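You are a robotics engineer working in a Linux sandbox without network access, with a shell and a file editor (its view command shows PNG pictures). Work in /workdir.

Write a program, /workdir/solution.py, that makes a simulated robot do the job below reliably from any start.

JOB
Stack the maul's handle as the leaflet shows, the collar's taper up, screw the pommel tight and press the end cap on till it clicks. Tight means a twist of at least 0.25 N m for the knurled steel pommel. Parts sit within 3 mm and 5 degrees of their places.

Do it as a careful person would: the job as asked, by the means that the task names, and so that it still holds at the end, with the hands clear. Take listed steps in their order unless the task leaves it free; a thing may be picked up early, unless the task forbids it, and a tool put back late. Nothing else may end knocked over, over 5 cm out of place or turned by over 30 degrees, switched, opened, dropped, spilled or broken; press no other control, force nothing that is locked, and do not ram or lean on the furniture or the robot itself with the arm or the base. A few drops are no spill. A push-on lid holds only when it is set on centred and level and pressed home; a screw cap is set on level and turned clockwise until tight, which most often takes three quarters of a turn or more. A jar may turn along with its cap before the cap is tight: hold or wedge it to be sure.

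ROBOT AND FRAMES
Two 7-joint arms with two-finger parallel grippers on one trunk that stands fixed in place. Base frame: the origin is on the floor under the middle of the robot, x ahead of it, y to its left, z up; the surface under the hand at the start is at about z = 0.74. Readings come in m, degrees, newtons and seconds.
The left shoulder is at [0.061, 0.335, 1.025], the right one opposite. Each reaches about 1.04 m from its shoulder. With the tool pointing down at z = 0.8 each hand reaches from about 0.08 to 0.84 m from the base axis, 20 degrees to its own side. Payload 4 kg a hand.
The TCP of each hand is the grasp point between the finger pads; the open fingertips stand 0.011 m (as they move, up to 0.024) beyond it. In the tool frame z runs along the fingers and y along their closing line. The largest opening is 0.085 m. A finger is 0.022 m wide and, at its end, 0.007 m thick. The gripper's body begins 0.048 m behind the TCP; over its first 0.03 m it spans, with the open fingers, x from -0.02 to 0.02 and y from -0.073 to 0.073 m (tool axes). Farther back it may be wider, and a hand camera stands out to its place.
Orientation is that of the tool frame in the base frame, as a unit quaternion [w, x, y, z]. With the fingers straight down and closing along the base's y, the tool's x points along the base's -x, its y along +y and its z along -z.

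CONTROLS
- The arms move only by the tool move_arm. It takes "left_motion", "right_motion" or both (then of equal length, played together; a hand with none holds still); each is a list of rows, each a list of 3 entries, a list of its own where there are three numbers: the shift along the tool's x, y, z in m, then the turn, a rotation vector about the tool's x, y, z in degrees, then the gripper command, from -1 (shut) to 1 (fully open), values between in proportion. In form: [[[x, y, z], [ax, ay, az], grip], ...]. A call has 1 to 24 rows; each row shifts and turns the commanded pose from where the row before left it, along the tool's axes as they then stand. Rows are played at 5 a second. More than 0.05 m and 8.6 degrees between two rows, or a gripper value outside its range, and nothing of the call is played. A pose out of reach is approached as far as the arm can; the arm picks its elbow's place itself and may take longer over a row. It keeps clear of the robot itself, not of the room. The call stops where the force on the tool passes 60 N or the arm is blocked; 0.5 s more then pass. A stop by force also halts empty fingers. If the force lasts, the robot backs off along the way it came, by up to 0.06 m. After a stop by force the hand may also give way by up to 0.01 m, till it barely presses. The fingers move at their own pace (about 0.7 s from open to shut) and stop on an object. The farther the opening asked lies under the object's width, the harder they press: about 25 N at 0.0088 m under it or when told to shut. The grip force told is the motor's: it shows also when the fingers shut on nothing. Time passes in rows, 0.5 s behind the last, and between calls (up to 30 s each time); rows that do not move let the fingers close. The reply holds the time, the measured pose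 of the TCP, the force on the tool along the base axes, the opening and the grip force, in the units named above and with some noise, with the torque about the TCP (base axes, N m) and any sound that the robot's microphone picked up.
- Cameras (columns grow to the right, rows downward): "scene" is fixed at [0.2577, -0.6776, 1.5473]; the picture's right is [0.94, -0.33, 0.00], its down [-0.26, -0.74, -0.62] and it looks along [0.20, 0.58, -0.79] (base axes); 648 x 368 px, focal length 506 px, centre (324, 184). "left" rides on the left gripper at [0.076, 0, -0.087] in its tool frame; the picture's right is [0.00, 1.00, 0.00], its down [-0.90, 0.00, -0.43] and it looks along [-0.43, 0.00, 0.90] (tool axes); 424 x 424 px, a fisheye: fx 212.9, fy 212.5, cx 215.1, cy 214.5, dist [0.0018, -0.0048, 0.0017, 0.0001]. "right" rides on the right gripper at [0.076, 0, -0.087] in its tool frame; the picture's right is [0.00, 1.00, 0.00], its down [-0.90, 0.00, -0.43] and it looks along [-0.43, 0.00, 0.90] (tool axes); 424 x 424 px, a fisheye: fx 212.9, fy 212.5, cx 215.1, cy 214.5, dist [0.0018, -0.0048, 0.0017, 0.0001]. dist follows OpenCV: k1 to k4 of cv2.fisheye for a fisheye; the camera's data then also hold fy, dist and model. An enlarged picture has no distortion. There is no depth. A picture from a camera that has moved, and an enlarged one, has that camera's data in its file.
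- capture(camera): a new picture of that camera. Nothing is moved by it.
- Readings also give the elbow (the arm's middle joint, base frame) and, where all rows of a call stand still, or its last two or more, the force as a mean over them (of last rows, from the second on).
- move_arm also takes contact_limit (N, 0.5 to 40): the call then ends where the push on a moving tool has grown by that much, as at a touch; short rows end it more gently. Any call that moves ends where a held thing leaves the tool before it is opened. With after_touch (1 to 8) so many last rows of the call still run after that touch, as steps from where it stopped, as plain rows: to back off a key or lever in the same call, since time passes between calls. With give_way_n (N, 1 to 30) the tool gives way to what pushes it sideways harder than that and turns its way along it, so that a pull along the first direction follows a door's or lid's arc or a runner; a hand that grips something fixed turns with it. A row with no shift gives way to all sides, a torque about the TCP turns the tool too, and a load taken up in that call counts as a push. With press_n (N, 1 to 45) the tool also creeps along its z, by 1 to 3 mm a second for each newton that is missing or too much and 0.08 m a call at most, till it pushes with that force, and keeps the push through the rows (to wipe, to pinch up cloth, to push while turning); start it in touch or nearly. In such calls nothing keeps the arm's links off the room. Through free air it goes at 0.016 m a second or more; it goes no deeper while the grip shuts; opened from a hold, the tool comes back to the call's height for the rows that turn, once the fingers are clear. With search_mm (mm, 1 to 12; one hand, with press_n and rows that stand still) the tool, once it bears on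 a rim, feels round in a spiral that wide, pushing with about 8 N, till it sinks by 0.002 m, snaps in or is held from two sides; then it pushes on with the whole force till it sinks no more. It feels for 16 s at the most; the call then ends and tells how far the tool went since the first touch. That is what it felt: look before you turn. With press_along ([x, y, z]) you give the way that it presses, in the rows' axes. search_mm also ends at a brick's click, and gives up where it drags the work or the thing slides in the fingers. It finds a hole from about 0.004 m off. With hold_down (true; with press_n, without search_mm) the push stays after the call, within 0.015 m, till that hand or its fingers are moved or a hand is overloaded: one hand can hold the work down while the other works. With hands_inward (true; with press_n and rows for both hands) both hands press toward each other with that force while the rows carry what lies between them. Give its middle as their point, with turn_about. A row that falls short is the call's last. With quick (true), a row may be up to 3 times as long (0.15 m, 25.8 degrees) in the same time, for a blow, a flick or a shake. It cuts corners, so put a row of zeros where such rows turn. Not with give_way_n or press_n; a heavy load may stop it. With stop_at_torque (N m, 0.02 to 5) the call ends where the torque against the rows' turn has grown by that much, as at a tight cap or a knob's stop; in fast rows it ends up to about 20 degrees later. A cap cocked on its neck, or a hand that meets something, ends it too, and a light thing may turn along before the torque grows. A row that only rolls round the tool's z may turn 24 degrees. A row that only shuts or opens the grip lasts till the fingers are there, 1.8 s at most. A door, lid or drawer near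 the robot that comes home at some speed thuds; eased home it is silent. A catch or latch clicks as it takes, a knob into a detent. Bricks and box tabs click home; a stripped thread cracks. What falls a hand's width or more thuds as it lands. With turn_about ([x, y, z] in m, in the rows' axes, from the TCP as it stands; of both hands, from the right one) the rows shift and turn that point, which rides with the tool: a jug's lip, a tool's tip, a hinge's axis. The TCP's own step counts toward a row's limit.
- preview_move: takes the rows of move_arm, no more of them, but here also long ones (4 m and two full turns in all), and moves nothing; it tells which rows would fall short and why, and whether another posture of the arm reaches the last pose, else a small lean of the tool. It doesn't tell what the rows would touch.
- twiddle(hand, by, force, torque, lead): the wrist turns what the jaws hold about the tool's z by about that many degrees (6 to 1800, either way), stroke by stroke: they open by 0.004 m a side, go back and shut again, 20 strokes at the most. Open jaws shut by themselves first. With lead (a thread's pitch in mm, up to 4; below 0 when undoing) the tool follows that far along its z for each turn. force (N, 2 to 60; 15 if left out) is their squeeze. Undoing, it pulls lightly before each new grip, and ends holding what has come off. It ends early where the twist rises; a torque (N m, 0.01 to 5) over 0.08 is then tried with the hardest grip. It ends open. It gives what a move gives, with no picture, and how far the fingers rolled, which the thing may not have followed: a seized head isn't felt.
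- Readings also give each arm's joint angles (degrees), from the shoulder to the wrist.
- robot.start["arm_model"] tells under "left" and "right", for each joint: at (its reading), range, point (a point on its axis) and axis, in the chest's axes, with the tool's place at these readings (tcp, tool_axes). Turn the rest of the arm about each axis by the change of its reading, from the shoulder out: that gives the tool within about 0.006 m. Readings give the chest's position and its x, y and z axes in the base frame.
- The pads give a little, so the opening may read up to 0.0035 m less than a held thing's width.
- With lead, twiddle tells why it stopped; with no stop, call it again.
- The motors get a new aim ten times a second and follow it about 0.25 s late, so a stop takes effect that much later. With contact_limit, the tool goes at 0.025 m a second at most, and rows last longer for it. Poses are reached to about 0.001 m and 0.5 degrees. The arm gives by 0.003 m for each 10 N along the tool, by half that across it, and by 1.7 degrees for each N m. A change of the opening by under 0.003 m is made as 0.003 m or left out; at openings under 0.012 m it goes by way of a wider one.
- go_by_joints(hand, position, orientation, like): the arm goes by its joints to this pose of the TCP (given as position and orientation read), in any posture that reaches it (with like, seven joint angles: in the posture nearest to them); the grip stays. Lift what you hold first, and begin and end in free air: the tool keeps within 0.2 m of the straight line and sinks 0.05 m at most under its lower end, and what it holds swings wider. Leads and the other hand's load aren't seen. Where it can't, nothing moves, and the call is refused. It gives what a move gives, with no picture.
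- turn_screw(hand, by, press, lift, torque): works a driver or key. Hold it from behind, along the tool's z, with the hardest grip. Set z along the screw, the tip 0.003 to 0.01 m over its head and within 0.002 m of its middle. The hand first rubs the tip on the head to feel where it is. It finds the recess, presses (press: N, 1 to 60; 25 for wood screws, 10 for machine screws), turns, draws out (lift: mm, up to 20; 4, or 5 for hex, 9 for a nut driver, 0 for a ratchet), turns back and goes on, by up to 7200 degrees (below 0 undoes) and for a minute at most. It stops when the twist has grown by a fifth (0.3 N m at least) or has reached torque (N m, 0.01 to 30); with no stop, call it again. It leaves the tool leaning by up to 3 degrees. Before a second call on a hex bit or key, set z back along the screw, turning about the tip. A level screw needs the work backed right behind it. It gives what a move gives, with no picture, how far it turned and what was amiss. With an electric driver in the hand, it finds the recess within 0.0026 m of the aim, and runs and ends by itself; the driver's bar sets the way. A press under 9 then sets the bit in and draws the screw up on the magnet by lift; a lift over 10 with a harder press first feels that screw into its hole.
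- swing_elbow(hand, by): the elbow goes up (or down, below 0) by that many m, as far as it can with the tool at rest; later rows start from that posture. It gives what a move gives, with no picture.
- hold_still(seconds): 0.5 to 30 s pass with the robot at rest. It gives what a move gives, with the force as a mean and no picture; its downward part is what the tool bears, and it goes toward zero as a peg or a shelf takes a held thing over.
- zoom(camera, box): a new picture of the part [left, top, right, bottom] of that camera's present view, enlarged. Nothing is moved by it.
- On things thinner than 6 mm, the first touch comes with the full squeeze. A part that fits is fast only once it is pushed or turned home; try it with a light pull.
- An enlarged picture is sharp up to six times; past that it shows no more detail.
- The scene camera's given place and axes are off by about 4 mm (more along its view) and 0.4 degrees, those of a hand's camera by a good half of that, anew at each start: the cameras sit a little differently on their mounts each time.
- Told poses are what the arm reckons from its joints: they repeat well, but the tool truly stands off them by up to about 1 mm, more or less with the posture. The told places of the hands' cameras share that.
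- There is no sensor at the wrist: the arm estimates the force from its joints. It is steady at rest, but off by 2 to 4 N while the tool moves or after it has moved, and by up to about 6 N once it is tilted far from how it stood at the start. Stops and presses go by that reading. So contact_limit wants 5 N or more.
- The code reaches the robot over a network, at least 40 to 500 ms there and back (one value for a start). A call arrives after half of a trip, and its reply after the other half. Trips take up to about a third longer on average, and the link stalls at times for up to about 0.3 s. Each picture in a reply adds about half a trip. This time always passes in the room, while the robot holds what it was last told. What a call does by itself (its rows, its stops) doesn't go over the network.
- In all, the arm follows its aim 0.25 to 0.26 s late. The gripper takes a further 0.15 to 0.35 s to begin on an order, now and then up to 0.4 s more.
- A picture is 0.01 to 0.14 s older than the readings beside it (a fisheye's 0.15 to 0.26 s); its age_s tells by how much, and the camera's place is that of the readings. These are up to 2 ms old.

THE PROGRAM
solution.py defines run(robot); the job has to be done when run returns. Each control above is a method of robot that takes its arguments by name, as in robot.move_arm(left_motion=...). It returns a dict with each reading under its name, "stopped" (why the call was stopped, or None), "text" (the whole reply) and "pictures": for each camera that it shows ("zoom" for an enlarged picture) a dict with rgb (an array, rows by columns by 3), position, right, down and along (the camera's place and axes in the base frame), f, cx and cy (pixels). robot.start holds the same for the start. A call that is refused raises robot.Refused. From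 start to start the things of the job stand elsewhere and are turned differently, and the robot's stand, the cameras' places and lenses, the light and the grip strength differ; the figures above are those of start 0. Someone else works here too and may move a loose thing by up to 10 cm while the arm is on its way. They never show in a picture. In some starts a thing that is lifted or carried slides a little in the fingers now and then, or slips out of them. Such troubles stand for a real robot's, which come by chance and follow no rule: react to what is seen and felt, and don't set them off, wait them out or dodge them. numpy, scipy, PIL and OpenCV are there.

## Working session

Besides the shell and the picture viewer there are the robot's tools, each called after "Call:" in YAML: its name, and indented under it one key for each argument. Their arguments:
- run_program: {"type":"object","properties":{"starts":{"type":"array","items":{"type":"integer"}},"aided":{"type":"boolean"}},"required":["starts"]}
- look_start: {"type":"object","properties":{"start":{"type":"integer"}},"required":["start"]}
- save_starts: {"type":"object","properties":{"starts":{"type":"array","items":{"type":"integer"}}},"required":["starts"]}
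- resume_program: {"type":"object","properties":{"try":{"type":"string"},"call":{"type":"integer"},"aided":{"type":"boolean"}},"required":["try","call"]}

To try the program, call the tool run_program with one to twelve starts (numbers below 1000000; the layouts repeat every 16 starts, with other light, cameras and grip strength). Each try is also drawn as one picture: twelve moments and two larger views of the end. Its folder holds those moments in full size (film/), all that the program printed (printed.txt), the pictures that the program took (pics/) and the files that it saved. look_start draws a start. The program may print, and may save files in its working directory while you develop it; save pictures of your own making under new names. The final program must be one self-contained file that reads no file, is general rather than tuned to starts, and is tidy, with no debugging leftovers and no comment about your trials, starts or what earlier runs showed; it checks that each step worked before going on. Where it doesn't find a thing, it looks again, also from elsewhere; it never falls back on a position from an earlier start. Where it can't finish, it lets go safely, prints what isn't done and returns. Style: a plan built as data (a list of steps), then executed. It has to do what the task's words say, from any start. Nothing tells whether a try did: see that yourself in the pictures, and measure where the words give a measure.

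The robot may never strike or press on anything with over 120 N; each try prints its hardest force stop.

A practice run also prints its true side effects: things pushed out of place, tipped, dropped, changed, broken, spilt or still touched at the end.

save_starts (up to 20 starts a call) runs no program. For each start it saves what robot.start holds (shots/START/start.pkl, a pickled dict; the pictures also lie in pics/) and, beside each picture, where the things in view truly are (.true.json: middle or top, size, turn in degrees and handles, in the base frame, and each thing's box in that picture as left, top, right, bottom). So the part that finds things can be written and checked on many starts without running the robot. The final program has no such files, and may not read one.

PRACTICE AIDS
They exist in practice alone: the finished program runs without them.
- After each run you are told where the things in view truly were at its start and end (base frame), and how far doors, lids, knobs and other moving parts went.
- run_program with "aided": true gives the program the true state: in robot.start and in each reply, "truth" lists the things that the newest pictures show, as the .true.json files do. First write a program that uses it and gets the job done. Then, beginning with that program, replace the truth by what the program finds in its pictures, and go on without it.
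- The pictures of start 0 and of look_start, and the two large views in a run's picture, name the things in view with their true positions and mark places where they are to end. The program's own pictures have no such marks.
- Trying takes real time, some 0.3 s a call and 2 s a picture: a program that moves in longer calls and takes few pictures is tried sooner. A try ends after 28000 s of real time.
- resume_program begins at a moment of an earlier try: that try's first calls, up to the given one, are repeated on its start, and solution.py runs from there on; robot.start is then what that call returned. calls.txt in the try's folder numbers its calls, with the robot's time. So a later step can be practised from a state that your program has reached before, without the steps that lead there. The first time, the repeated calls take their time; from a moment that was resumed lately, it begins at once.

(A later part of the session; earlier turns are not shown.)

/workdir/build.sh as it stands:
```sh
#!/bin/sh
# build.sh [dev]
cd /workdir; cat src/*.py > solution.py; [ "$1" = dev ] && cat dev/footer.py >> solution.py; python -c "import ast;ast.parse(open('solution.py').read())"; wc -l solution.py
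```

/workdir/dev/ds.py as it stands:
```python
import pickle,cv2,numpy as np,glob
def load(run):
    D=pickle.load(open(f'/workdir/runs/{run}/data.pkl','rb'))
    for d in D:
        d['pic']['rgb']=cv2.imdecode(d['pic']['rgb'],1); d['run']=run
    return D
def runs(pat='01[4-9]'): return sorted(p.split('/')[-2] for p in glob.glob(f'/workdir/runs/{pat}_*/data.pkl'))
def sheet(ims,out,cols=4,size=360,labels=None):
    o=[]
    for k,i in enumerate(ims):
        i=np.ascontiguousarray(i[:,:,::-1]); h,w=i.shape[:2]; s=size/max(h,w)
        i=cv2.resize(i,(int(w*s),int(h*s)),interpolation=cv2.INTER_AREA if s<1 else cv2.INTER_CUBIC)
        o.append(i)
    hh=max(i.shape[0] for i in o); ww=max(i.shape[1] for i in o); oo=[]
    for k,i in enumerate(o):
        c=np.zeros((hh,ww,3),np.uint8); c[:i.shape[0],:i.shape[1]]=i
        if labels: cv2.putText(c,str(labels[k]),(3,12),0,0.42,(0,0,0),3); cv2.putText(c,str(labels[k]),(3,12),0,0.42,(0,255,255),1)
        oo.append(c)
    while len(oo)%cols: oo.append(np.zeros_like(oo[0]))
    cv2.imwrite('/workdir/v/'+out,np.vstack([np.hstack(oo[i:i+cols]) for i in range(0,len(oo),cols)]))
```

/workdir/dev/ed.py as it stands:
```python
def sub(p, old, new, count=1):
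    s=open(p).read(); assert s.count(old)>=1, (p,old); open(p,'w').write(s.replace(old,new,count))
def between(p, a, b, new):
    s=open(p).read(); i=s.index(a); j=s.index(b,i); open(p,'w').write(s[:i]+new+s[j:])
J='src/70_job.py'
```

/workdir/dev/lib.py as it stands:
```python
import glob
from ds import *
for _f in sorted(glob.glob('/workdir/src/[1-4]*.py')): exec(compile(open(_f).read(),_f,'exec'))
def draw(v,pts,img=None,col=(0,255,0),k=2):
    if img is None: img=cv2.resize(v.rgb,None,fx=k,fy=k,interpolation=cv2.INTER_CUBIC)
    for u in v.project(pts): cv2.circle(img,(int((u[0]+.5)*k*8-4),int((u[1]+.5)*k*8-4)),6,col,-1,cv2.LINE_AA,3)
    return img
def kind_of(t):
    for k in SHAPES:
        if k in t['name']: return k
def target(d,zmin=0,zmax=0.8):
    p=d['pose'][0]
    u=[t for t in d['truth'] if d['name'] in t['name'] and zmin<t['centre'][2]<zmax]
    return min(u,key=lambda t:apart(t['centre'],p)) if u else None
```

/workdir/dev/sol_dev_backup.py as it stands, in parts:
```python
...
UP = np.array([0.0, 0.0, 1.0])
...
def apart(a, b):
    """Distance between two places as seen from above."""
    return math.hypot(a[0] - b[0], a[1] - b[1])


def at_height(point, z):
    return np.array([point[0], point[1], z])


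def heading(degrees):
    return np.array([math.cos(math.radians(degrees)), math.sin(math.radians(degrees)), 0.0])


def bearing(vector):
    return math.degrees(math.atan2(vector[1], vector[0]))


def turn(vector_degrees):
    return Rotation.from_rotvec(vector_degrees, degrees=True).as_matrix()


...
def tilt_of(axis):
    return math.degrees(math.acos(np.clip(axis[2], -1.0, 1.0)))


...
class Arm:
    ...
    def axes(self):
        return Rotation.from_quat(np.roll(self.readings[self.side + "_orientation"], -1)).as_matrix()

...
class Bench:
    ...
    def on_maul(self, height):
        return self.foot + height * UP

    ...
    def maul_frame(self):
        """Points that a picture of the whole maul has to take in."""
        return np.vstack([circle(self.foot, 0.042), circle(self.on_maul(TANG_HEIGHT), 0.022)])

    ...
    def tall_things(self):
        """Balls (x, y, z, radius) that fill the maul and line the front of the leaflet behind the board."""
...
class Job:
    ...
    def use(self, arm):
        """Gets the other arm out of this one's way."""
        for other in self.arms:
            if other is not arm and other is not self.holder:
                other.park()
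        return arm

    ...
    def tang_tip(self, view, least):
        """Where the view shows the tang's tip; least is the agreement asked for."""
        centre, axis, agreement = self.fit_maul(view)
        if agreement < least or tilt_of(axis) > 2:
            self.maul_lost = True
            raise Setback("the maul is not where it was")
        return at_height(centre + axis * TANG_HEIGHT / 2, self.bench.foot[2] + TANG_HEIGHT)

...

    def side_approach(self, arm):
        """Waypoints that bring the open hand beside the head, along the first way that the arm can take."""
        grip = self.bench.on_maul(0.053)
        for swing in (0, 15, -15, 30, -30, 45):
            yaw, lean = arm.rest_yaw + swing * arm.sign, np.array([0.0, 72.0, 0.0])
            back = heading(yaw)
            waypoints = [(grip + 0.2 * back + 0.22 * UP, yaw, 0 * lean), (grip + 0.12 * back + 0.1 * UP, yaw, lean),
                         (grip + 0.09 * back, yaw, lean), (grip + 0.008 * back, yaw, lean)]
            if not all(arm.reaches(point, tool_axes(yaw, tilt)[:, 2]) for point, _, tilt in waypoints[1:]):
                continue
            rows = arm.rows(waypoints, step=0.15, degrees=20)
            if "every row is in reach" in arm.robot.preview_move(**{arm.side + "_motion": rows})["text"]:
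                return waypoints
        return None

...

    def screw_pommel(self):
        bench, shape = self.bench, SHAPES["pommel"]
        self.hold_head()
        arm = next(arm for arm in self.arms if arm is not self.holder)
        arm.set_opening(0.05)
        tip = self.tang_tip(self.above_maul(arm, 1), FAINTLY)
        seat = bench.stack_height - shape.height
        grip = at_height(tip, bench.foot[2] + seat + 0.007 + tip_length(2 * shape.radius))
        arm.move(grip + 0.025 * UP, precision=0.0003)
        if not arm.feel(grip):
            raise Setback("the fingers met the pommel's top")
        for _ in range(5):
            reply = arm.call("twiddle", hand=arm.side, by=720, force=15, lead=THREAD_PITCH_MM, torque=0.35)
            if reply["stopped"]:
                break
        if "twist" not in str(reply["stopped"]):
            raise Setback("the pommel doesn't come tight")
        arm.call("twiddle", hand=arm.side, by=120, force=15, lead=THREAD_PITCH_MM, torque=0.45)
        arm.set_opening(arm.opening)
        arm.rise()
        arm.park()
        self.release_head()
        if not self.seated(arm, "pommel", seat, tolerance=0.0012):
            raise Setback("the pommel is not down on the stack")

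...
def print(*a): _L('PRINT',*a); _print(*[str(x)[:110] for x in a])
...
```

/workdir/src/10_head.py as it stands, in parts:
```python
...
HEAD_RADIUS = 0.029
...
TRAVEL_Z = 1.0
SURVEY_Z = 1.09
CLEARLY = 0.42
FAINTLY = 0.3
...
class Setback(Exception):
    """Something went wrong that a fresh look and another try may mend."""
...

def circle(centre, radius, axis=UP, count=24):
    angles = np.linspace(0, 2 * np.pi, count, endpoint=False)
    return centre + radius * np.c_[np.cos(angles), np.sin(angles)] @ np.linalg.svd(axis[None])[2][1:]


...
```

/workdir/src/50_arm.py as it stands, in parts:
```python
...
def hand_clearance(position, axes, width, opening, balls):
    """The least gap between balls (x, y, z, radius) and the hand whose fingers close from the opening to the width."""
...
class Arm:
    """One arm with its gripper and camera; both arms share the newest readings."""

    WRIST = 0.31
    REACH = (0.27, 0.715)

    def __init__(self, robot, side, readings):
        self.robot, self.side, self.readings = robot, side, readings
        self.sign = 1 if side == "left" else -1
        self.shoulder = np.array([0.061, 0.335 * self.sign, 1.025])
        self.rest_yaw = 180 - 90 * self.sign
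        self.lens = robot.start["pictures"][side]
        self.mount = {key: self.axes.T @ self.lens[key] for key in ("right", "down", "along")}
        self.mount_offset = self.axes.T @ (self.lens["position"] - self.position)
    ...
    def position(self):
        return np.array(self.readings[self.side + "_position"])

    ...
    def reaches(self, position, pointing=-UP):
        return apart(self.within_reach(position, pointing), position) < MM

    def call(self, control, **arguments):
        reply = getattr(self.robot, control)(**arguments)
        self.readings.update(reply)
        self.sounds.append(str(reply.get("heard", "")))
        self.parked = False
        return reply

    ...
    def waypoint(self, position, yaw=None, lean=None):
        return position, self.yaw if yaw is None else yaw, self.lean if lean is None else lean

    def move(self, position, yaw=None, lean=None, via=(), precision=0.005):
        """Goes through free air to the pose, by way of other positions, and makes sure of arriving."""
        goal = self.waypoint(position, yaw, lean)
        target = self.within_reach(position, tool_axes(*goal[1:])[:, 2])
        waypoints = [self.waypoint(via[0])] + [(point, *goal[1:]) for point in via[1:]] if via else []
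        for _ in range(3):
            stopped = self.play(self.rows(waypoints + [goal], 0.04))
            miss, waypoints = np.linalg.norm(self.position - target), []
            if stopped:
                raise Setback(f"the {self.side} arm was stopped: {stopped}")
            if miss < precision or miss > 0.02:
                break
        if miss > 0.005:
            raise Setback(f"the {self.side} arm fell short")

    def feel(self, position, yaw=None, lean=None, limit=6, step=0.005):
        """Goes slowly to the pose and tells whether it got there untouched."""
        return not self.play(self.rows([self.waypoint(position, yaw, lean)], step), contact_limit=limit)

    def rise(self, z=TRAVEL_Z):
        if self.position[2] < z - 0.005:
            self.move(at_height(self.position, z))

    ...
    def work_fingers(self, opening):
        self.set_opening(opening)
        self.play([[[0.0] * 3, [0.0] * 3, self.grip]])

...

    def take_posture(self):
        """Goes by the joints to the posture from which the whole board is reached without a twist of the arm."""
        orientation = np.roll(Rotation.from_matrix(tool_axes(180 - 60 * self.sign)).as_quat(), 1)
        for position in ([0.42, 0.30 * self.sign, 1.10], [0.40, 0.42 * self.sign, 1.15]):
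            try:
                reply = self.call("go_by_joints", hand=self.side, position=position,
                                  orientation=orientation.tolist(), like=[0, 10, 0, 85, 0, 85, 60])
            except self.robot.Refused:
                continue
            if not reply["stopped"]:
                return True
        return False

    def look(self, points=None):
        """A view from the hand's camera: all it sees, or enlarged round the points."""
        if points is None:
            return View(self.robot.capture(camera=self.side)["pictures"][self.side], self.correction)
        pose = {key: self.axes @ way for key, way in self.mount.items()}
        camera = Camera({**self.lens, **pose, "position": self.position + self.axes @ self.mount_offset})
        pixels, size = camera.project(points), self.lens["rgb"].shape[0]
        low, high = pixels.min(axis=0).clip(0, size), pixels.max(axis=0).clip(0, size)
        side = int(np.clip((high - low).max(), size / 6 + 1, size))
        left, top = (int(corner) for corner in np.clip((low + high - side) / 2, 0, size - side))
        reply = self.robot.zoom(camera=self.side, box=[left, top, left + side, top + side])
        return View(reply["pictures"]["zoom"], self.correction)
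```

```bash
cd /workdir && cat runs/022_start*/out.txt
```

```text
0.43 -0.02 0  [-53, 64, -93, 115, -2, 30, 74][-36, 95, -67, 116, 17, 6, 90][-53, 65, -93, 114, -1, 30, 73] [0, 0, 1, 1, 1] [0.64, 0.65, 0.65, 0.58, 0.65, 0.64] True
0.43 -0.02 -20  [12, 37, 21, 91, 110, -105, -44][15, 66, 12, 97, 101, -86, -16][10, 37, 19, 91, 111, -104, -45] [1, 2, 0, 1, 1] [0.28, 0.29, 0.28, 0.23, 0.28, 0.29] True
0.29 -0.05 0  [-16, 9, -16, 139, 101, -73, -34][-26, 96, -57, 138, 23, -27, 88][-45, 81, -70, 145, 15, -9, 83] [3, 2, 2, 1, 175] [0.35, 0.62, 0.63, 0.52, 0.63, 0.63] True
0.29 -0.05 20 REFUSED it found no way there; nothing moved
0.52 -0.1 0  [-35, 64, -84, 97, -4, 32, 76][-22, 95, -71, 95, 10, 14, 92][-35, 64, -84, 97, -3, 32, 75] [1, 1, 1, 2, 2] [0.55, 0.57, 0.56, 0.49, 0.56, 0.55] True
0.36 0.07 0  [-72, 70, -102, 122, 4, 40, 69][-53, 96, -63, 128, 31, 10, 84][-71, 71, -102, 122, 5, 40, 68] [1, 1, 1, 1, 1] [0.71, 0.72, 0.72, 0.67, 0.72, 0.71] True
0.54 0.03 0  [6, 36, 24, 94, 102, -98, -48][10, 66, 17, 97, 88, -86, -19][6, 36, 25, 94, 102, -99, -48] [1, 1, 0, 1, 1] [0.31, 0.31, 0.32, 0.27, 0.32, 0.31] True
0.3 0.09 30 REFUSED it found no way there; nothing moved
0.414 0.16 0  [-31, 57, -86, 115, -20, 11, 84][-14, 97, -70, 111, -1, -10, 102][-31, 57, -86, 115, -20, 12, 84] [1, 1, 1, 1, 1] [-0.52, -0.53, -0.53, -0.44, -0.52, -0.52] True
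0.414 0.16 -20  [34, 39, 32, 91, 95, -100, -50][38, 68, 23, 93, 81, -89, -24][34, 39, 32, 91, 96, -100, -50] [1, 1, 1, 1, 2] [-0.18, -0.15, -0.13, -0.09, -0.13, -0.18] True
0.35 0.09 0  [32, 16, 31, 130, 94, -81, -36][33, 65, 15, 128, 64, -90, 5][32, 16, 31, 130, 94, -81, -36] [1, 1, 1, 1, 1] [-0.27, -0.21, -0.18, -0.12, -0.18, -0.27] True
0.48 0.1 0  [-38, 62, -85, 105, -8, 26, 79][-23, 95, -70, 104, 8, 7, 94][-37, 62, -86, 105, -6, 26, 77] [1, 1, 1, 1, 1] [-0.56, -0.57, -0.57, -0.5, -0.57, -0.56] True
0.27 0.09 0  [-54, 31, -85, 140, 92, -32, -34][-38, 56, -78, 145, 46, -17, 28][-47, 56, -104, 139, 37, 2, 20] [84, 203, 206, 183, 5] [-0.51, -0.55, -0.56, -0.55, -0.55, -0.59] True
0.27 0.09 20 REFUSED it found no way there; nothing moved
0.42 0.22 0  [66, 38, 63, 113, 73, -94, -53][57, 70, 34, 106, 48, -90, -28][62, 33, 54, 112, 76, -87, -51] [1, 1, 1, 1, 1] [-0.09, -0.04, -0.02, -0.0, -0.02, -0.13] True
0.45 0 0  [-44, 56, -86, 104, 3, 34, 60][-30, 78, -62, 117, 19, 3, 72][-40, 70, -70, 120, 17, 12, 69] ['stopped in row 3 (right hand): the arm was blocked (upper arm on something outside); the commanded pose is now the measured one', 'stopped in row 4 (right hand): the arm was blocked (upper arm on something outside); the commanded pose is now the measured one', 1, 'stopped in row 3 (right hand): the arm was blocked (upper arm on something outside); the commanded pose is now the measured one', 'stopped in row 4 (right hand): the arm was blocked; the commanded pose is now the measured one'] [-0.58, -0.58, -0.58, -0.55, -0.58, -0.59] True
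```

```bash
cd /workdir/dev && cat > t24.py <<'E'
from lib import *
def tool_axes(yaw, lean=(0.0, 0.0, 0.0)): return turn(yaw * UP) @ np.diag([-1.0, 1.0, -1.0]) @ turn(lean)
def posture(sign,position,axes):
    wrist=position-0.31*axes[:,2]-np.array([.061,.335*sign,1.025]); d=np.linalg.norm(wrist); U,F=.421,.314
    bend=180-math.degrees(math.acos(np.clip((U*U+F*F-d*d)/(2*U*F),-1,1)))
    up=tilt_of(wrist/d)-math.degrees(math.acos(np.clip((U*U+d*d-F*F)/(2*U*d),-1,1)))
    fore=turn(bearing(wrist)*UP)@turn([0,up+bend,0])
    a,b,c=Rotation.from_matrix(fore.T@axes).as_euler('ZYZ',degrees=True)
    return np.array([-sign*bearing(wrist),up,0,bend,sign*(a%360-180),-b,sign*c])
if __name__=='__main__':
    print(posture(-1,np.array([.35,.082,.807]),tool_axes(270,[0,72,0])).round(), posture(1,np.array([.54,.038,.807]),tool_axes(90,[0,72,0])).round())
    for y in np.arange(.3,-.31,-.05):
        row='%5.2f '%y
        for x in np.arange(.25,.63,.06):
            best=[]
            for sign in(1,-1):
                if apart((x,y),(.061,-.335*sign))>0.655: best.append('     -     '); continue
                c=[]
                for sw in range(-50,51,10):
                    yaw=180-90*sign+sw*sign; A=tool_axes(yaw,[0,72,0]); b=heading(yaw); g=np.array([x,y,.807])
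                    Q=np.array([posture(sign,p,A) for p in(at_height(g+.09*b,1.03),g+.09*b,g+.008*b)])
                    c.append((min((145-Q[:,3]).min(),(Q[:,3]-25).min(),(117+Q[:,5]).min()),sw))
                m,sw=max(c); best.append('%s m%3d s%3d'%('L' if sign>0 else 'R',m,sw))
            row+='|'+' '.join(best)
        print(row)
E
python3 t24.py
```

```text
[ 23.  64.   0. 128.  64. -77.  11.] [  0.  65.   0.  97.  95. -73. -19.]
 0.30 |     -      R m 45 s-30|     -      R m 44 s-20|     -      R m 47 s-20|     -      R m 51 s-10|     -      R m 50 s  0|     -      R m 50 s 10|     -      R m 51 s 20
 0.25 |L m 15 s-10 R m 42 s-30|L m 18 s  0 R m 39 s-20|     -      R m 44 s-20|     -      R m 47 s-10|     -      R m 47 s-10|     -      R m 52 s  0|     -      R m 50 s 10
 0.20 |L m 16 s-20 R m 37 s-30|L m 18 s-10 R m 36 s-30|L m 22 s  0 R m 41 s-20|L m 24 s 10 R m 43 s-10|     -      R m 44 s-10|     -      R m 50 s  0|     -      R m 53 s 10
 0.15 |L m 16 s-30 R m 33 s-30|L m 18 s-10 R m 33 s-30|L m 21 s-10 R m 37 s-20|L m 25 s  0 R m 40 s-10|L m 31 s 10 R m 40 s-10|     -      R m 47 s  0|     -      R m 50 s 10
 0.10 |L m 20 s-30 R m 29 s-30|L m 22 s-20 R m 30 s-30|L m 25 s-10 R m 34 s-20|L m 27 s  0 R m 39 s-10|L m 29 s 10 R m 37 s  0|L m 35 s 10 R m 43 s  0|     -      R m 48 s 10
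 0.05 |L m 21 s-30 R m 25 s-30|L m 23 s-20 R m 26 s-30|L m 25 s-10 R m 30 s-20|L m 27 s-10 R m 35 s-10|L m 32 s  0 R m 37 s  0|L m 37 s 10 R m 39 s  0|     -      R m 47 s 10
 0.00 |L m 23 s-30 R m 23 s-30|L m 24 s-20 R m 24 s-20|L m 26 s-20 R m 26 s-20|L m 31 s-10 R m 31 s-10|L m 37 s  0 R m 37 s  0|L m 36 s 10 R m 36 s 10|L m 43 s 10 R m 43 s 10
-0.05 |L m 25 s-30 R m 21 s-30|L m 26 s-30 R m 23 s-20|L m 30 s-20 R m 25 s-10|L m 35 s-10 R m 27 s-10|L m 37 s  0 R m 32 s  0|L m 39 s  0 R m 37 s 10|L m 47 s 10      -     
-0.10 |L m 29 s-30 R m 20 s-30|L m 30 s-30 R m 22 s-20|L m 34 s-20 R m 25 s-10|L m 39 s-10 R m 27 s  0|L m 37 s  0 R m 29 s 10|L m 43 s  0 R m 35 s 10|L m 48 s 10      -     
-0.15 |L m 33 s-30 R m 16 s-30|L m 33 s-30 R m 18 s-10|L m 37 s-20 R m 21 s-10|L m 40 s-10 R m 25 s  0|L m 40 s-10 R m 31 s 10|L m 47 s  0      -     |L m 50 s 10      -     
-0.20 |L m 37 s-30 R m 16 s-20|L m 36 s-30 R m 18 s-10|L m 41 s-20 R m 22 s  0|L m 43 s-10 R m 24 s 10|L m 44 s-10      -     |L m 50 s  0      -     |L m 53 s 10      -     
-0.25 |L m 42 s-30 R m 15 s-10|L m 39 s-20 R m 18 s  0|L m 44 s-20      -     |L m 47 s-10      -     |L m 47 s-10      -     |L m 52 s  0      -     |L m 50 s 10      -     
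-0.30 |L m 45 s-30      -     |L m 44 s-20      -     |L m 47 s-20      -     |L m 51 s-10      -     |L m 50 s  0      -     |L m 50 s 10      -     |L m 51 s 20      -     
```

```bash
cd /workdir && python3 - <<'E'
exec(open('dev/ed.py').read())
A='src/50_arm.py'
sub(A,'''    WRIST = 0.31
    REACH = (0.27, 0.715)
''','''    UPPER_ARM, FOREARM, WRIST = 0.421, 0.314, 0.31
    REACH = (0.27, 0.715)
''')
sub(A,'''    def call(self, control''','''    def reaching_up_posture(self, position, axes):
        """The joint angles for a pose with the elbow on top and the wrist bent backward."""
        wrist = position - self.WRIST * axes[:, 2] - self.shoulder
        span = np.linalg.norm(wrist)
        raised = tilt_of(wrist / span) - corner_angle(self.UPPER_ARM, span, self.FOREARM)
        bent = 180 - corner_angle(self.UPPER_ARM, self.FOREARM, span)
        forearm = turn(bearing(wrist) * UP) @ turn([0.0, raised + bent, 0.0])
        roll, flex, twist = Rotation.from_matrix(forearm.T @ axes).as_euler("ZYZ", degrees=True)
        return [-self.sign * bearing(wrist), raised, 0.0, bent, self.sign * (roll % 360 - 180), -flex, self.sign * twist]

    def call(self, control''')
sub('src/10_head.py','''def circle(centre''','''def corner_angle(a, b, opposite):
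    """The angle between a triangle's sides a and b."""
    return math.degrees(math.acos(np.clip((a * a + b * b - opposite * opposite) / (2 * a * b), -1.0, 1.0)))


def circle(centre''')
sub(A,'''        waypoints = [self.waypoint(via[0])] + [(point, *goal[1:]) for point in via[1:]] if via else []
''','''        waypoints = [self.waypoint(via[0])] + [(point, *goal[1:]) for point in via[1:]] if via else []
        if via:
            self.lift_elbow()
''')
sub(A,'''    def rise(self''','''    def lift_elbow(self):
        """Raises the elbow if it has strayed out to the side, where a wall may be."""
        if self.sign * self.readings[self.side + "_elbow"][1] > max(0.43, self.sign * self.position[1] + 0.02):
            self.call("swing_elbow", hand=self.side, by=0.2)

    def rise(self''')
between(A,'    def take_posture','    def look(','''    def go_by_joints(self, position, axes, like):
        """Goes to the pose in the posture nearest to the given one, and tells whether it got there."""
        orientation = np.roll(Rotation.from_matrix(axes).as_quat(), 1)
        try:
            return not self.call("go_by_joints", hand=self.side, position=list(map(float, position)),
                                 orientation=orientation.tolist(), like=list(map(float, like)))["stopped"]
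        except self.robot.Refused:
            return False

    def take_posture(self):
        """Goes to the posture from which the whole board is reached without a twist of the arm."""
        return any(self.go_by_joints([x, y * self.sign, z], tool_axes(180 - 60 * self.sign), [0, 10, 0, 85, 0, 85, 60])
                   for x, y, z in ((0.42, 0.30, 1.10), (0.40, 0.42, 1.15), (0.50, 0.25, 1.12)))

''')
between(J,'    def side_approach','    def screw_pommel','''    def side_way(self, yaw):
        """The places, from high up to the grip, through which a hand comes to the head's side."""
        grip, back = self.bench.on_maul(0.053), heading(yaw)
        return at_height(grip + 0.09 * back, 1.06), grip + 0.09 * back, grip + 0.008 * back

    def side_grips(self):
        """The arms and yaws that can hold the head for the other arm, those with most room in the joints first."""
        grips, balls = [], self.bench.tall_things()
        for (arm, other), swing in product((self.arms, self.arms[::-1]), range(-40, 41, 10)):
            yaw = arm.rest_yaw + swing * arm.sign
            axes, way = tool_axes(yaw, SIDEWAYS), self.side_way(yaw)
            postures = np.array([arm.reaching_up_posture(point, axes) for point in way])
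            room = min((145 - postures[:, 3]).min(), (postures[:, 3] - 25).min(), (117 + postures[:, 5]).min())
            if (room > 5 and other.reaches(at_height(self.bench.foot, TRAVEL_Z))
                    and hand_clearance(way[1], axes, 0.085, 0.085, balls) > 0.015):
                grips.append((room, arm, yaw))
        return [(arm, yaw) for _, arm, yaw in sorted(grips, key=lambda grip: -grip[0])]

    def hold_head(self):
        """Grips the head from the side, so that it can't turn along with the pommel."""
        for arm, yaw in self.side_grips():
            axes, (high, beside, grip) = tool_axes(yaw, SIDEWAYS), self.side_way(yaw)
            self.use(arm).rise()
            arm.work_fingers(0.085)
            if arm.go_by_joints(high, axes, arm.reaching_up_posture(high, axes)):
                break
        else:
            raise Setback("neither hand can get beside the head")
        self.holder = arm
        arm.move(beside)
        self.tang_tip(arm.look(self.bench.maul_frame()), FAINTLY)
        if not arm.feel(grip, limit=8, step=0.01):
            raise Setback("the hand met something beside the head")
        arm.work_fingers(0.0)
        if abs(arm.opening - 2 * HEAD_RADIUS) > 0.004:
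            raise Setback("the fingers missed the head")

    def release_head(self):
        arm = self.holder
        high, beside, _ = self.side_way(arm.yaw)
        arm.work_fingers(0.085)
        arm.move(at_height(beside, arm.position[2]))
        arm.move(high)
        if not arm.take_posture():
            raise Setback(f"the {arm.side} arm finds no way back from the head")
        self.holder = None

''')
sub('src/10_head.py','CLEARLY =','SIDEWAYS = np.array([0.0, 72.0, 0.0])\nCLEARLY =')
E
sed -n '/def yaw/,/def easy_yaw/p' src/50_arm.py
```

```text
    def yaw(self):
        rough = self.middle_yaw(self.position) - self.sign * self.readings[self.side + "_joint angles"][6]
        return rough + (bearing(self.axes[:, 1]) - 90 - rough + 180) % 360 - 180

    @property
    def lean(self):
        return turn_of(tool_axes(self.yaw).T @ self.axes)

    def middle_yaw(self, position):
        """The yaw at which the last joint stands in the middle of its range."""
        return bearing(position - self.shoulder) + 180

    def easy_yaw(self, position, yaw):
```

```bash
cd /workdir && ./build.sh dev && python3 -c "import solution" && rm -f log.txt; ls runs/020_start26; cat > dev/sum.sh <<'E'
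#!/bin/bash
# summary of dev logs: dev/sum.sh 023
for r in /workdir/runs/$1_*; do echo "== $(basename $r) $(tail -1 $r/log.txt)"; grep -E "PRINT|REFUSED|swing_elbow|shown .* False" $r/log.txt | grep -v "is assembled" | cut -c1-150; done
E
chmod +x dev/sum.sh
```

```text
1527 solution.py
calls.txt
data.pkl
film
film.png
log.txt
pics
printed.txt
solution.py
```

Call:
run_program:
  starts: [42,36,34,38,43,44,33,37]
  aided: true

```text
start 42: the program ran to its end; ended at 653 s after 350 calls; force stops 0; side effects: none; picture: runs/023_start42/film.png
truly, at the start (base frame, m): maul head middle [0.414, 0.161, 0.851], turned 95.0 degrees; brass collar middle [0.394, -0.076, 0.76], turned -137.0 degrees; black leather washer middle [0.661, 0.428, 0.758], turned -15.0 degrees; red leather washer middle [0.448, 0.0, 0.758], turned 61.0 degrees; brass shim middle [0.475, -0.115, 0.763], turned -90.0 degrees; orange leather washer middle [0.67, 0.223, 0.759], turned -113.0 degrees; cream leather washer middle [0.385, 0.274, 0.759], turned 47.0 degrees; orange leather washer middle [0.617, -0.181, 0.759], turned -91.0 degrees; cream leather washer middle [0.521, 0.323, 0.759], turned 72.0 degrees; brass shim middle [0.475, 0.255, 0.763], turned -90.0 degrees; red leather washer middle [0.552, 0.385, 0.758], turned -135.0 degrees; black leather washer middle [0.595, 0.013, 0.758], turned -15.0 degrees; knurled steel pommel middle [0.555, 0.071, 0.76], turned 92.0 degrees; brass end cap middle [0.446, 0.093, 0.76], turned 156.0 degrees; maul board middle [0.505, 0.115, 0.753], turned -90.0 degrees
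truly, at the end (base frame, m): maul head middle [0.413, 0.161, 0.851], turned 95.0 degrees; brass collar middle [0.413, 0.161, 0.832], turned -140.0 degrees; black leather washer middle [0.413, 0.161, 0.92], turned -16.0 degrees; red leather washer middle [0.413, 0.161, 0.852], turned 65.0 degrees; brass shim middle [0.413, 0.161, 0.905], turned -93.0 degrees; orange leather washer middle [0.413, 0.161, 0.865], turned -117.0 degrees; cream leather washer middle [0.413, 0.161, 0.898], turned 48.0 degrees; orange leather washer middle [0.413, 0.161, 0.887], turned -88.0 degrees; cream leather washer middle [0.413, 0.161, 0.876], turned 74.0 degrees; brass shim middle [0.413, 0.161, 0.858], turned -92.0 degrees; red leather washer middle [0.413, 0.161, 0.911], turned -146.0 degrees; black leather washer middle [0.413, 0.161, 0.843], turned -20.0 degrees; knurled steel pommel middle [0.413, 0.161, 0.931], turned 23.0 degrees; brass end cap middle [0.413, 0.161, 0.946], turned 156.0 degrees
stack part 3 (red): the fingers missed the red
The maul is assembled.

start 36: the program ran to its end; ended at 830 s after 463 calls; force stops 0; side effects: none; picture: runs/023_start36/film.png
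truly, at the start (base frame, m): maul head middle [0.257, 0.223, 0.851], turned 45.0 degrees; brass collar middle [0.492, -0.213, 0.76], turned 56.0 degrees; black leather washer middle [0.544, 0.249, 0.758], turned 143.0 degrees; red leather washer middle [0.227, -0.005, 0.758], turned 163.0 degrees; brass shim middle [0.362, -0.167, 0.763], turned -90.0 degrees; orange leather washer middle [0.504, 0.046, 0.759], turned -128.0 degrees; cream leather washer middle [0.288, -0.024, 0.759], turned 1.0 degrees; orange leather washer middle [0.519, -0.132, 0.759], turned 16.0 degrees; cream leather washer middle [0.361, 0.376, 0.759], turned -166.0 degrees; brass shim middle [0.365, 0.203, 0.763], turned -90.0 degrees; red leather washer middle [0.439, 0.063, 0.758], turned 54.0 degrees; black leather washer middle [0.571, 0.077, 0.753], turned -92.0 degrees; knurled steel pommel middle [0.33, 0.152, 0.76], turned 178.0 degrees; brass end cap middle [0.303, 0.07, 0.76], turned -179.0 degrees; maul board middle [0.394, 0.063, 0.753], turned -90.0 degrees; yellow duster middle [0.562, 0.609, 0.763], its own corners [[0.671, 0.635, 0.742], [0.577, 0.618, 0.74], [0.485, 0.518, 0.741], [0.583, 0.638, 0.802]], 20% lying open
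truly, at the end (base frame, m): maul head middle [0.256, 0.223, 0.851], turned 45.0 degrees; brass collar middle [0.256, 0.223, 0.832], turned 53.0 degrees; black leather washer middle [0.256, 0.223, 0.843], turned 151.0 degrees; red leather washer middle [0.256, 0.224, 0.852], turned 164.0 degrees; brass shim middle [0.256, 0.223, 0.905], turned -90.0 degrees; orange leather washer middle [0.256, 0.223, 0.865], turned -122.0 degrees; cream leather washer middle [0.256, 0.223, 0.898], turned 1.0 degrees; orange leather washer middle [0.256, 0.223, 0.887], turned 14.0 degrees; cream leather washer middle [0.256, 0.223, 0.876], turned -154.0 degrees; brass shim middle [0.256, 0.223, 0.858], turned -95.0 degrees; red leather washer middle [0.256, 0.223, 0.911], turned 56.0 degrees; black leather washer middle [0.256, 0.223, 0.92], turned -101.0 degrees; knurled steel pommel middle [0.256, 0.223, 0.931], turned 125.0 degrees; brass end cap middle [0.256, 0.223, 0.946], turned -178.0 degrees; yellow duster middle [0.562, 0.609, 0.763], its own corners [[0.671, 0.635, 0.742], [0.577, 0.618, 0.74], [0.485, 0.518, 0.741], [0.583, 0.638, 0.802]], 20% lying open
stack part 6 (cream): the fingers missed the cream
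stack part 6 (cream): the cream doesn't come to lie level
stack part 6 (cream): the cream doesn't come to lie level
The maul is assembled.

start 34: the program ran to its end; ended at 732 s after 364 calls; force stops 0; side effects: none; picture: runs/023_start34/film.png
truly, at the start (base frame, m): maul head middle [0.297, -0.147, 0.851], turned -142.0 degrees; brass collar middle [0.538, -0.333, 0.76], turned -70.0 degrees; black leather washer middle [0.553, 0.244, 0.758], turned 171.0 degrees; red leather washer middle [0.268, -0.054, 0.758], turned 65.0 degrees; brass shim middle [0.375, -0.265, 0.763], turned -90.0 degrees; orange leather washer middle [0.537, 0.102, 0.759], turned -105.0 degrees; cream leather washer middle [0.44, -0.14, 0.759], turned -170.0 degrees; orange leather washer middle [0.26, -0.294, 0.759], turned 178.0 degrees; cream leather washer middle [0.425, 0.23, 0.759], turned 65.0 degrees; brass shim middle [0.375, 0.105, 0.763], turned -90.0 degrees; red leather washer middle [0.4, 0.05, 0.758], turned 150.0 degrees; black leather washer middle [0.588, -0.056, 0.751], turned -81.0 degrees; knurled steel pommel middle [0.431, 0.144, 0.76], turned -142.0 degrees; brass end cap middle [0.354, 0.041, 0.76], turned 18.0 degrees; maul board middle [0.405, -0.035, 0.753], turned -90.0 degrees; maul leaflet middle [0.747, 0.065, 0.873], turned -93.0 degrees
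truly, at the end (base frame, m): maul head middle [0.298, -0.147, 0.851], turned -142.0 degrees; brass collar middle [0.299, -0.148, 0.832], turned -64.0 degrees; black leather washer middle [0.298, -0.147, 0.92], turned -178.0 degrees; red leather washer middle [0.298, -0.147, 0.852], turned 67.0 degrees; brass shim middle [0.298, -0.147, 0.858], turned -82.0 degrees; orange leather washer middle [0.298, -0.147, 0.887], turned -114.0 degrees; cream leather washer middle [0.298, -0.147, 0.876], turned -168.0 degrees; orange leather washer middle [0.298, -0.147, 0.865], turned -179.0 degrees; cream leather washer middle [0.298, -0.147, 0.898], turned 49.0 degrees; brass shim middle [0.298, -0.147, 0.905], turned -89.0 degrees; red leather washer middle [0.298, -0.147, 0.911], turned 151.0 degrees; black leather washer middle [0.298, -0.147, 0.843], turned -70.0 degrees; knurled steel pommel middle [0.298, -0.147, 0.931], turned 179.0 degrees; brass end cap middle [0.298, -0.147, 0.946], turned 16.0 degrees; yellow duster middle [0.562, 0.509, 0.763], its own corners [[0.671, 0.535, 0.742], [0.577, 0.519, 0.74], [0.485, 0.418, 0.741], [0.582, 0.538, 0.802]], 20% lying open
stack part 1 (collar): the fingers missed the collar
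The maul is assembled.

start 38: the program ran to its end; ended at 451 s after 323 calls; force stops 0; side effects: none; picture: runs/023_start38/film.png
truly, at the start (base frame, m): maul head middle [0.284, -0.054, 0.851], turned -101.0 degrees; brass collar middle [0.544, -0.182, 0.76], turned 174.0 degrees; black leather washer middle [0.62, 0.398, 0.758], turned 33.0 degrees; red leather washer middle [0.37, -0.026, 0.758], turned 8.0 degrees; brass shim middle [0.421, -0.138, 0.763], turned -91.0 degrees; orange leather washer middle [0.509, 0.029, 0.759], turned -10.0 degrees; cream leather washer middle [0.502, 0.087, 0.759], turned 147.0 degrees; orange leather washer middle [0.467, -0.235, 0.759], turned 2.0 degrees; cream leather washer middle [0.408, 0.344, 0.759], turned 88.0 degrees; brass shim middle [0.429, 0.232, 0.763], turned -91.0 degrees; red leather washer middle [0.466, 0.178, 0.758], turned 35.0 degrees; black leather washer middle [0.611, -0.163, 0.758], turned -97.0 degrees; knurled steel pommel middle [0.337, 0.355, 0.76], turned -115.0 degrees; brass end cap middle [0.407, 0.094, 0.76], turned 180.0 degrees; maul board middle [0.456, 0.091, 0.753], turned -91.0 degrees
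truly, at the end (base frame, m): maul head middle [0.308, -0.044, 0.851], turned -102.0 degrees; brass collar middle [0.308, -0.044, 0.832], turned 174.0 degrees; black leather washer middle [0.308, -0.044, 0.92], turned 32.0 degrees; red leather washer middle [0.308, -0.044, 0.852], turned 14.0 degrees; brass shim middle [0.308, -0.044, 0.858], turned -91.0 degrees; orange leather washer middle [0.309, -0.044, 0.865], turned -12.0 degrees; cream leather washer middle [0.308, -0.044, 0.876], turned 148.0 degrees; orange leather washer middle [0.308, -0.044, 0.887], turned -1.0 degrees; cream leather washer middle [0.308, -0.044, 0.898], turned 76.0 degrees; brass shim middle [0.308, -0.044, 0.905], turned -92.0 degrees; red leather washer middle [0.308, -0.044, 0.911], turned 34.0 degrees; black leather washer middle [0.308, -0.044, 0.843], turned -96.0 degrees; knurled steel pommel middle [0.326, 0.092, 0.76], turned -113.0 degrees; brass end cap middle [0.407, 0.094, 0.76], turned 180.0 degrees; yellow duster middle [0.612, 0.609, 0.763], its own corners [[0.721, 0.635, 0.742], [0.627, 0.618, 0.74], [0.535, 0.518, 0.741], [0.633, 0.638, 0.802]], 20% lying open
stack part 2 (black): the black is not where it was
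stack part 3 (red): the fingers missed the red
set the pommel on: the left arm fell short
set the pommel on: the left arm fell short
set the pommel on: the left arm fell short
set the pommel on: the left arm fell short
set the pommel on: the left arm fell short
set the pommel on: the left arm fell short
set the pommel on: the left arm fell short
set the pommel on: the left arm fell short
Stopped at 'set the pommel on': 8 tries failed
Not done: set the pommel on; screw the pommel tight; set the cap on; press the cap home; take the hands away

start 43: the program ran to its end; ended at 603 s after 339 calls; force stops 0; side effects: none; picture: runs/023_start43/film.png
truly, at the start (base frame, m): maul head middle [0.363, 0.069, 0.851], turned -48.0 degrees; brass collar middle [0.394, -0.245, 0.76], turned 129.0 degrees; black leather washer middle [0.642, 0.202, 0.758], turned 97.0 degrees; red leather washer middle [0.447, 0.093, 0.758], turned 154.0 degrees; brass shim middle [0.478, -0.2, 0.763], turned -88.0 degrees; orange leather washer middle [0.646, 0.109, 0.759], turned 2.0 degrees; cream leather washer middle [0.369, -0.104, 0.759], turned -31.0 degrees; orange leather washer middle [0.549, -0.263, 0.759], turned -137.0 degrees; cream leather washer middle [0.466, 0.335, 0.759], turned 28.0 degrees; brass shim middle [0.466, 0.169, 0.763], turned -88.0 degrees; red leather washer middle [0.452, -0.039, 0.758], turned 98.0 degrees; black leather washer middle [0.673, -0.237, 0.758], turned 39.0 degrees; knurled steel pommel middle [0.372, -0.032, 0.76], turned 124.0 degrees; brass end cap middle [0.502, 0.033, 0.76], turned -117.0 degrees; maul board middle [0.5, 0.03, 0.753], turned -88.0 degrees
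truly, at the end (base frame, m): maul head middle [0.364, 0.069, 0.851], turned -47.0 degrees; brass collar middle [0.364, 0.069, 0.832], turned 124.0 degrees; black leather washer middle [0.364, 0.069, 0.843], turned 94.0 degrees; red leather washer middle [0.364, 0.069, 0.852], turned 148.0 degrees; brass shim middle [0.364, 0.069, 0.905], turned -94.0 degrees; orange leather washer middle [0.364, 0.069, 0.865], turned 6.0 degrees; cream leather washer middle [0.364, 0.069, 0.898], turned -32.0 degrees; orange leather washer middle [0.364, 0.069, 0.887], turned -137.0 degrees; cream leather washer middle [0.364, 0.069, 0.876], turned 26.0 degrees; brass shim middle [0.364, 0.069, 0.858], turned -84.0 degrees; red leather washer middle [0.365, 0.069, 0.911], turned 97.0 degrees; black leather washer middle [0.365, 0.069, 0.92], turned 37.0 degrees; knurled steel pommel middle [0.364, 0.069, 0.931], turned 81.0 degrees; brass end cap middle [0.364, 0.069, 0.946], turned -110.0 degrees; yellow duster middle [0.662, 0.559, 0.763], its own corners [[0.771, 0.585, 0.742], [0.677, 0.569, 0.74], [0.585, 0.468, 0.741], [0.682, 0.588, 0.802]], 20% lying open
stack part 2 (black): the black is not where it was
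The maul is assembled.

start 44: the program ran to its end; ended at 705 s after 335 calls; force stops 0; side effects: none; picture: runs/023_start44/film.png
truly, at the start (base frame, m): maul head middle [0.355, 0.2, 0.851], turned 129.0 degrees; brass collar middle [0.475, -0.346, 0.76], turned 25.0 degrees; black leather washer middle [0.609, 0.126, 0.758], turned -91.0 degrees; red leather washer middle [0.286, -0.122, 0.758], turned -61.0 degrees; brass shim middle [0.425, -0.265, 0.763], turned -90.0 degrees; orange leather washer middle [0.586, -0.07, 0.759], turned -51.0 degrees; cream leather washer middle [0.372, -0.17, 0.759], turned 160.0 degrees; orange leather washer middle [0.591, -0.249, 0.759], turned 158.0 degrees; cream leather washer middle [0.474, 0.247, 0.759], turned 25.0 degrees; brass shim middle [0.425, 0.105, 0.763], turned -90.0 degrees; red leather washer middle [0.4, -0.06, 0.758], turned 148.0 degrees; black leather washer middle [0.557, -0.14, 0.758], turned -54.0 degrees; knurled steel pommel middle [0.366, 0.015, 0.76], turned 87.0 degrees; brass end cap middle [0.445, -0.158, 0.76], turned 8.0 degrees; yellow duster middle [0.612, 0.509, 0.763], its own corners [[0.721, 0.535, 0.742], [0.627, 0.519, 0.74], [0.535, 0.418, 0.741], [0.632, 0.538, 0.802]], 20% lying open; maul board middle [0.455, -0.035, 0.753], turned -90.0 degrees
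truly, at the end (base frame, m): maul head middle [0.355, 0.199, 0.851], turned 129.0 degrees; brass collar middle [0.355, 0.2, 0.832], turned 28.0 degrees; black leather washer middle [0.355, 0.199, 0.843], turned -44.0 degrees; red leather washer middle [0.356, 0.2, 0.911], turned -61.0 degrees; brass shim middle [0.355, 0.199, 0.905], turned -91.0 degrees; orange leather washer middle [0.356, 0.2, 0.865], turned -46.0 degrees; cream leather washer middle [0.355, 0.199, 0.898], turned 155.0 degrees; orange leather washer middle [0.356, 0.199, 0.887], turned 158.0 degrees; cream leather washer middle [0.355, 0.199, 0.876], turned 23.0 degrees; brass shim middle [0.356, 0.2, 0.858], turned -87.0 degrees; red leather washer middle [0.355, 0.199, 0.852], turned 141.0 degrees; black leather washer middle [0.355, 0.199, 0.92], turned -56.0 degrees; knurled steel pommel middle [0.355, 0.199, 0.931], turned 18.0 degrees; brass end cap middle [0.355, 0.199, 0.946], turned 7.0 degrees; yellow duster middle [0.612, 0.509, 0.763], its own corners [[0.721, 0.535, 0.742], [0.627, 0.519, 0.74], [0.535, 0.418, 0.741], [0.632, 0.538, 0.802]], 20% lying open
The maul is assembled.

start 33: the program ran to its end; ended at 715 s after 358 calls; force stops 0; side effects: none; picture: runs/023_start33/film.png
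truly, at the start (base frame, m): maul head middle [0.399, -0.207, 0.851], turned -13.0 degrees; brass collar middle [0.61, -0.376, 0.76], turned -70.0 degrees; black leather washer middle [0.689, 0.187, 0.744], turned 97.0 degrees; red leather washer middle [0.44, -0.065, 0.758], turned 170.0 degrees; brass shim middle [0.485, -0.322, 0.763], turned -88.0 degrees; orange leather washer middle [0.675, -0.125, 0.759], turned -110.0 degrees; cream leather washer middle [0.508, -0.185, 0.759], turned 90.0 degrees; orange leather washer middle [0.407, -0.33, 0.759], turned -76.0 degrees; cream leather washer middle [0.441, 0.136, 0.759], turned 17.0 degrees; brass shim middle [0.475, 0.047, 0.763], turned -88.0 degrees; red leather washer middle [0.379, 0.121, 0.758], turned -29.0 degrees; black leather washer middle [0.611, -0.267, 0.758], turned -151.0 degrees; knurled steel pommel middle [0.366, 0.036, 0.76], turned 94.0 degrees; brass end cap middle [0.37, -0.09, 0.76], turned -28.0 degrees; maul board middle [0.509, -0.092, 0.753], turned -88.0 degrees
truly, at the end (base frame, m): maul head middle [0.399, -0.207, 0.851], turned -12.0 degrees; brass collar middle [0.399, -0.207, 0.832], turned -55.0 degrees; black leather washer middle [0.399, -0.207, 0.92], turned 104.0 degrees; red leather washer middle [0.399, -0.207, 0.852], turned 167.0 degrees; brass shim middle [0.399, -0.207, 0.858], turned -87.0 degrees; orange leather washer middle [0.399, -0.207, 0.887], turned -117.0 degrees; cream leather washer middle [0.399, -0.207, 0.876], turned 93.0 degrees; orange leather washer middle [0.398, -0.207, 0.865], turned -72.0 degrees; cream leather washer middle [0.399, -0.207, 0.898], turned 15.0 degrees; brass shim middle [0.399, -0.207, 0.905], turned -87.0 degrees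; red leather washer middle [0.399, -0.207, 0.911], turned -27.0 degrees; black leather washer middle [0.399, -0.207, 0.843], turned -155.0 degrees; knurled steel pommel middle [0.399, -0.207, 0.931], turned 58.0 degrees; brass end cap middle [0.399, -0.207, 0.946], turned -29.0 degrees; yellow duster middle [0.662, 0.459, 0.763], its own corners [[0.771, 0.485, 0.742], [0.677, 0.469, 0.74], [0.585, 0.368, 0.741], [0.682, 0.488, 0.802]], 20% lying open
stack part 7 (orange): the fingers missed the orange
The maul is assembled.

start 37: the program ran to its end; ended at 680 s after 362 calls; force stops 0; side effects: none; picture: runs/023_start37/film.png
truly, at the start (base frame, m): maul head middle [0.516, -0.108, 0.851], turned -70.0 degrees; brass collar middle [0.658, -0.241, 0.76], turned -121.0 degrees; black leather washer middle [0.719, 0.233, 0.758], turned 81.0 degrees; red leather washer middle [0.548, 0.054, 0.758], turned -37.0 degrees; brass shim middle [0.525, -0.265, 0.763], turned -90.0 degrees; orange leather washer middle [0.731, 0.034, 0.756], turned 18.0 degrees; cream leather washer middle [0.391, -0.163, 0.759], turned -161.0 degrees; orange leather washer middle [0.608, -0.351, 0.759], turned 134.0 degrees; cream leather washer middle [0.527, 0.254, 0.759], turned 113.0 degrees; brass shim middle [0.525, 0.105, 0.763], turned -90.0 degrees; red leather washer middle [0.38, -0.052, 0.755], turned 58.0 degrees; black leather washer middle [0.609, -0.035, 0.758], turned 55.0 degrees; knurled steel pommel middle [0.644, 0.287, 0.76], turned -120.0 degrees; brass end cap middle [0.43, 0.031, 0.76], turned -109.0 degrees; maul board middle [0.555, -0.035, 0.753], turned -90.0 degrees
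truly, at the end (base frame, m): maul head middle [0.517, -0.108, 0.851], turned -70.0 degrees; brass collar middle [0.517, -0.107, 0.832], turned -121.0 degrees; black leather washer middle [0.517, -0.108, 0.92], turned 79.0 degrees; red leather washer middle [0.517, -0.108, 0.911], turned -41.0 degrees; brass shim middle [0.516, -0.107, 0.858], turned -96.0 degrees; orange leather washer middle [0.517, -0.108, 0.865], turned 16.0 degrees; cream leather washer middle [0.516, -0.108, 0.876], turned -160.0 degrees; orange leather washer middle [0.517, -0.108, 0.887], turned 136.0 degrees; cream leather washer middle [0.517, -0.108, 0.898], turned 115.0 degrees; brass shim middle [0.517, -0.108, 0.905], turned -90.0 degrees; red leather washer middle [0.517, -0.108, 0.852], turned 52.0 degrees; black leather washer middle [0.516, -0.108, 0.843], turned 47.0 degrees; knurled steel pommel middle [0.517, -0.108, 0.931], turned -167.0 degrees; brass end cap middle [0.517, -0.108, 0.946], turned -112.0 degrees
The maul is assembled.
```

```bash
cd /workdir && dev/sum.sh 023; grep -h "go_by_joints" runs/023_*/log.txt | awk '$1>100' | cut -c1-140 | awk 'NR%2==1'
```

```text
== 023_start33  714.5 elbows (-0.5208, 0.3461) board [510.0, -92.0] cpu 19.220972759 pics 94
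 288.3 PRINT stack part 7 (orange): the fingers missed the orange
== 023_start34  732.0 elbows (-0.5, 0.3451) board [404.0, -36.0] cpu 18.816759938 pics 92
 114.5 PRINT stack part 1 (collar): the fingers missed the collar
== 023_start36  830.0 elbows (-0.3438, 0.4909) board [394.0, 62.0] cpu 29.004596238 pics 107
 236.4 PRINT stack part 6 (cream): the fingers missed the cream
 251.5    swing_elbow left None  z 0.8149 F [-0.9, -1.3, -0.2] o 0.0336 [-24.5, 29.2, -19.0, 126.6, 13.0, 41.4, -13.4] 
 291.9 PRINT stack part 6 (cream): the cream doesn't come to lie level
 304.7    swing_elbow left None  z 0.8159 F [-1.2, -0.8, -0.7] o 0.034 [-36.7, 25.7, -11.4, 132.6, -13.5, 31.7, -43.0] 
 310.5    swing_elbow left None  z 0.8298 F [0.4, -0.9, -0.4] o 0.0455 [-36.3, 23.2, -10.7, 132.1, -13.7, 34.8, -43.0] 
 331.3    swing_elbow left None  z 0.8144 F [-1.2, -0.6, 0.1] o 0.0329 [-37.9, 24.5, -10.2, 136.1, -20.9, 27.5, 132.0] 
 349.2    swing_elbow left None  z 0.8146 F [-2.0, -0.6, -1.6] o 0.0331 [-33.8, 26.6, -9.9, 130.7, -11.5, 34.1, 143.4] 
 355.1 PRINT stack part 6 (cream): the cream doesn't come to lie level
 393.1    swing_elbow left None  z 0.8125 F [-1.5, -1.4, -1.9] o 0.0331 [-34.9, 24.9, -29.9, 137.2, 31.7, 24.2, -32.3] 
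 459.9    swing_elbow left None  z 0.9998 F [-0.9, -1.5, -0.2] o 0.0455 [-92.5, 12.0, -127.6, 122.0, 10.6, 65.7, 17.5] 
 563.8    swing_elbow left None  z 1.0795 F [-1.0, -1.1, -1.1] o 0.046 [-62.6, 11.9, -56.0, 92.5, 10.0, 80.8, 65.4] 
== 023_start37  679.6 elbows (-0.3491, 0.3458) board [556.0, -36.0] cpu 18.041965905 pics 91
== 023_start38  450.5 elbows (-0.345, 0.6478) board [456.0, 90.0] cpu 17.754721429 pics 86
 140.7 PRINT stack part 2 (black): the black is not where it was
 188.9 PRINT stack part 3 (red): the fingers missed the red
 432.7 PRINT set the pommel on: the left arm fell short
 433.8 PRINT set the pommel on: the left arm fell short
 434.9 PRINT set the pommel on: the left arm fell short
 436.0 PRINT set the pommel on: the left arm fell short
 437.0 PRINT set the pommel on: the left arm fell short
 438.1 PRINT set the pommel on: the left arm fell short
 439.1 PRINT set the pommel on: the left arm fell short
 440.1 PRINT set the pommel on: the left arm fell short
 440.1 PRINT Stopped at 'set the pommel on': 8 tries failed
 440.1 PRINT Not done: set the pommel on; screw the pommel tight; set the cap on; press the cap home; take the hands away
== 023_start42  653.2 elbows (-0.3731, 0.4361) board [504.0, 116.0] cpu 17.513679108 pics 90
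 159.8 PRINT stack part 3 (red): the fingers missed the red
 599.6    swing_elbow left None  z 0.9999 F [-1.1, 0.5, -0.6] o 0.0557 [12.1, 15.4, -18.1, 98.3, 6.3, 67.5, 174.0] 
== 023_start43  603.3 elbows (-0.3839, 0.377) board [500.0, 32.0] cpu 19.26008918 pics 92
 112.8 PRINT stack part 2 (black): the black is not where it was
== 023_start44  704.5 elbows (-0.385, 0.3441) board [456.0, -36.0] cpu 16.875969564 pics 86
 485.2    go_by_joints left None  z 1.0608 F [-0.4, -1.6, -4.8] o 0.0853 [20.7, 31.5, -0.6, 104.7, 95.3, -69.3, -46.6] 
 493.3    go_by_joints left None  z 1.0607 F [0.0, -0.8, -1.7] o 0.0853 [17.9, 33.2, -0.8, 101.2, 111.1, -84.9, -44.7] 
 590.7    go_by_joints right None  z 1.0599 F [1.3, 4.6, -2.3] o 0.0851 [28.5, 32.6, -1.4, 102.7, 103.6, -77.0, -46.3] 
 445.2    go_by_joints left None  z 1.0602 F [-1.2, 0.1, -0.7] o 0.0848 [5.9, 33.6, -0.9, 100.5, 99.1, -72.4, -48.3] 
 427.5    go_by_joints right None  z 1.0599 F [1.5, 1.4, -2.6] o 0.0852 [13.5, 31.4, -1.8, 105.4, 99.7, -73.0, -45.6] 
 386.4    go_by_joints right None  z 1.0598 F [0.9, 0.1, -1.6] o 0.0848 [3.8, 31.7, -1.7, 104.6, 113.5, -86.1, -42.4] 
 461.1    go_by_joints right None  z 1.0607 F [0.2, -1.0, -1.3] o 0.0851 [20.3, 33.8, -1.5, 100.1, 102.7, -76.0, -47.7] 
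```

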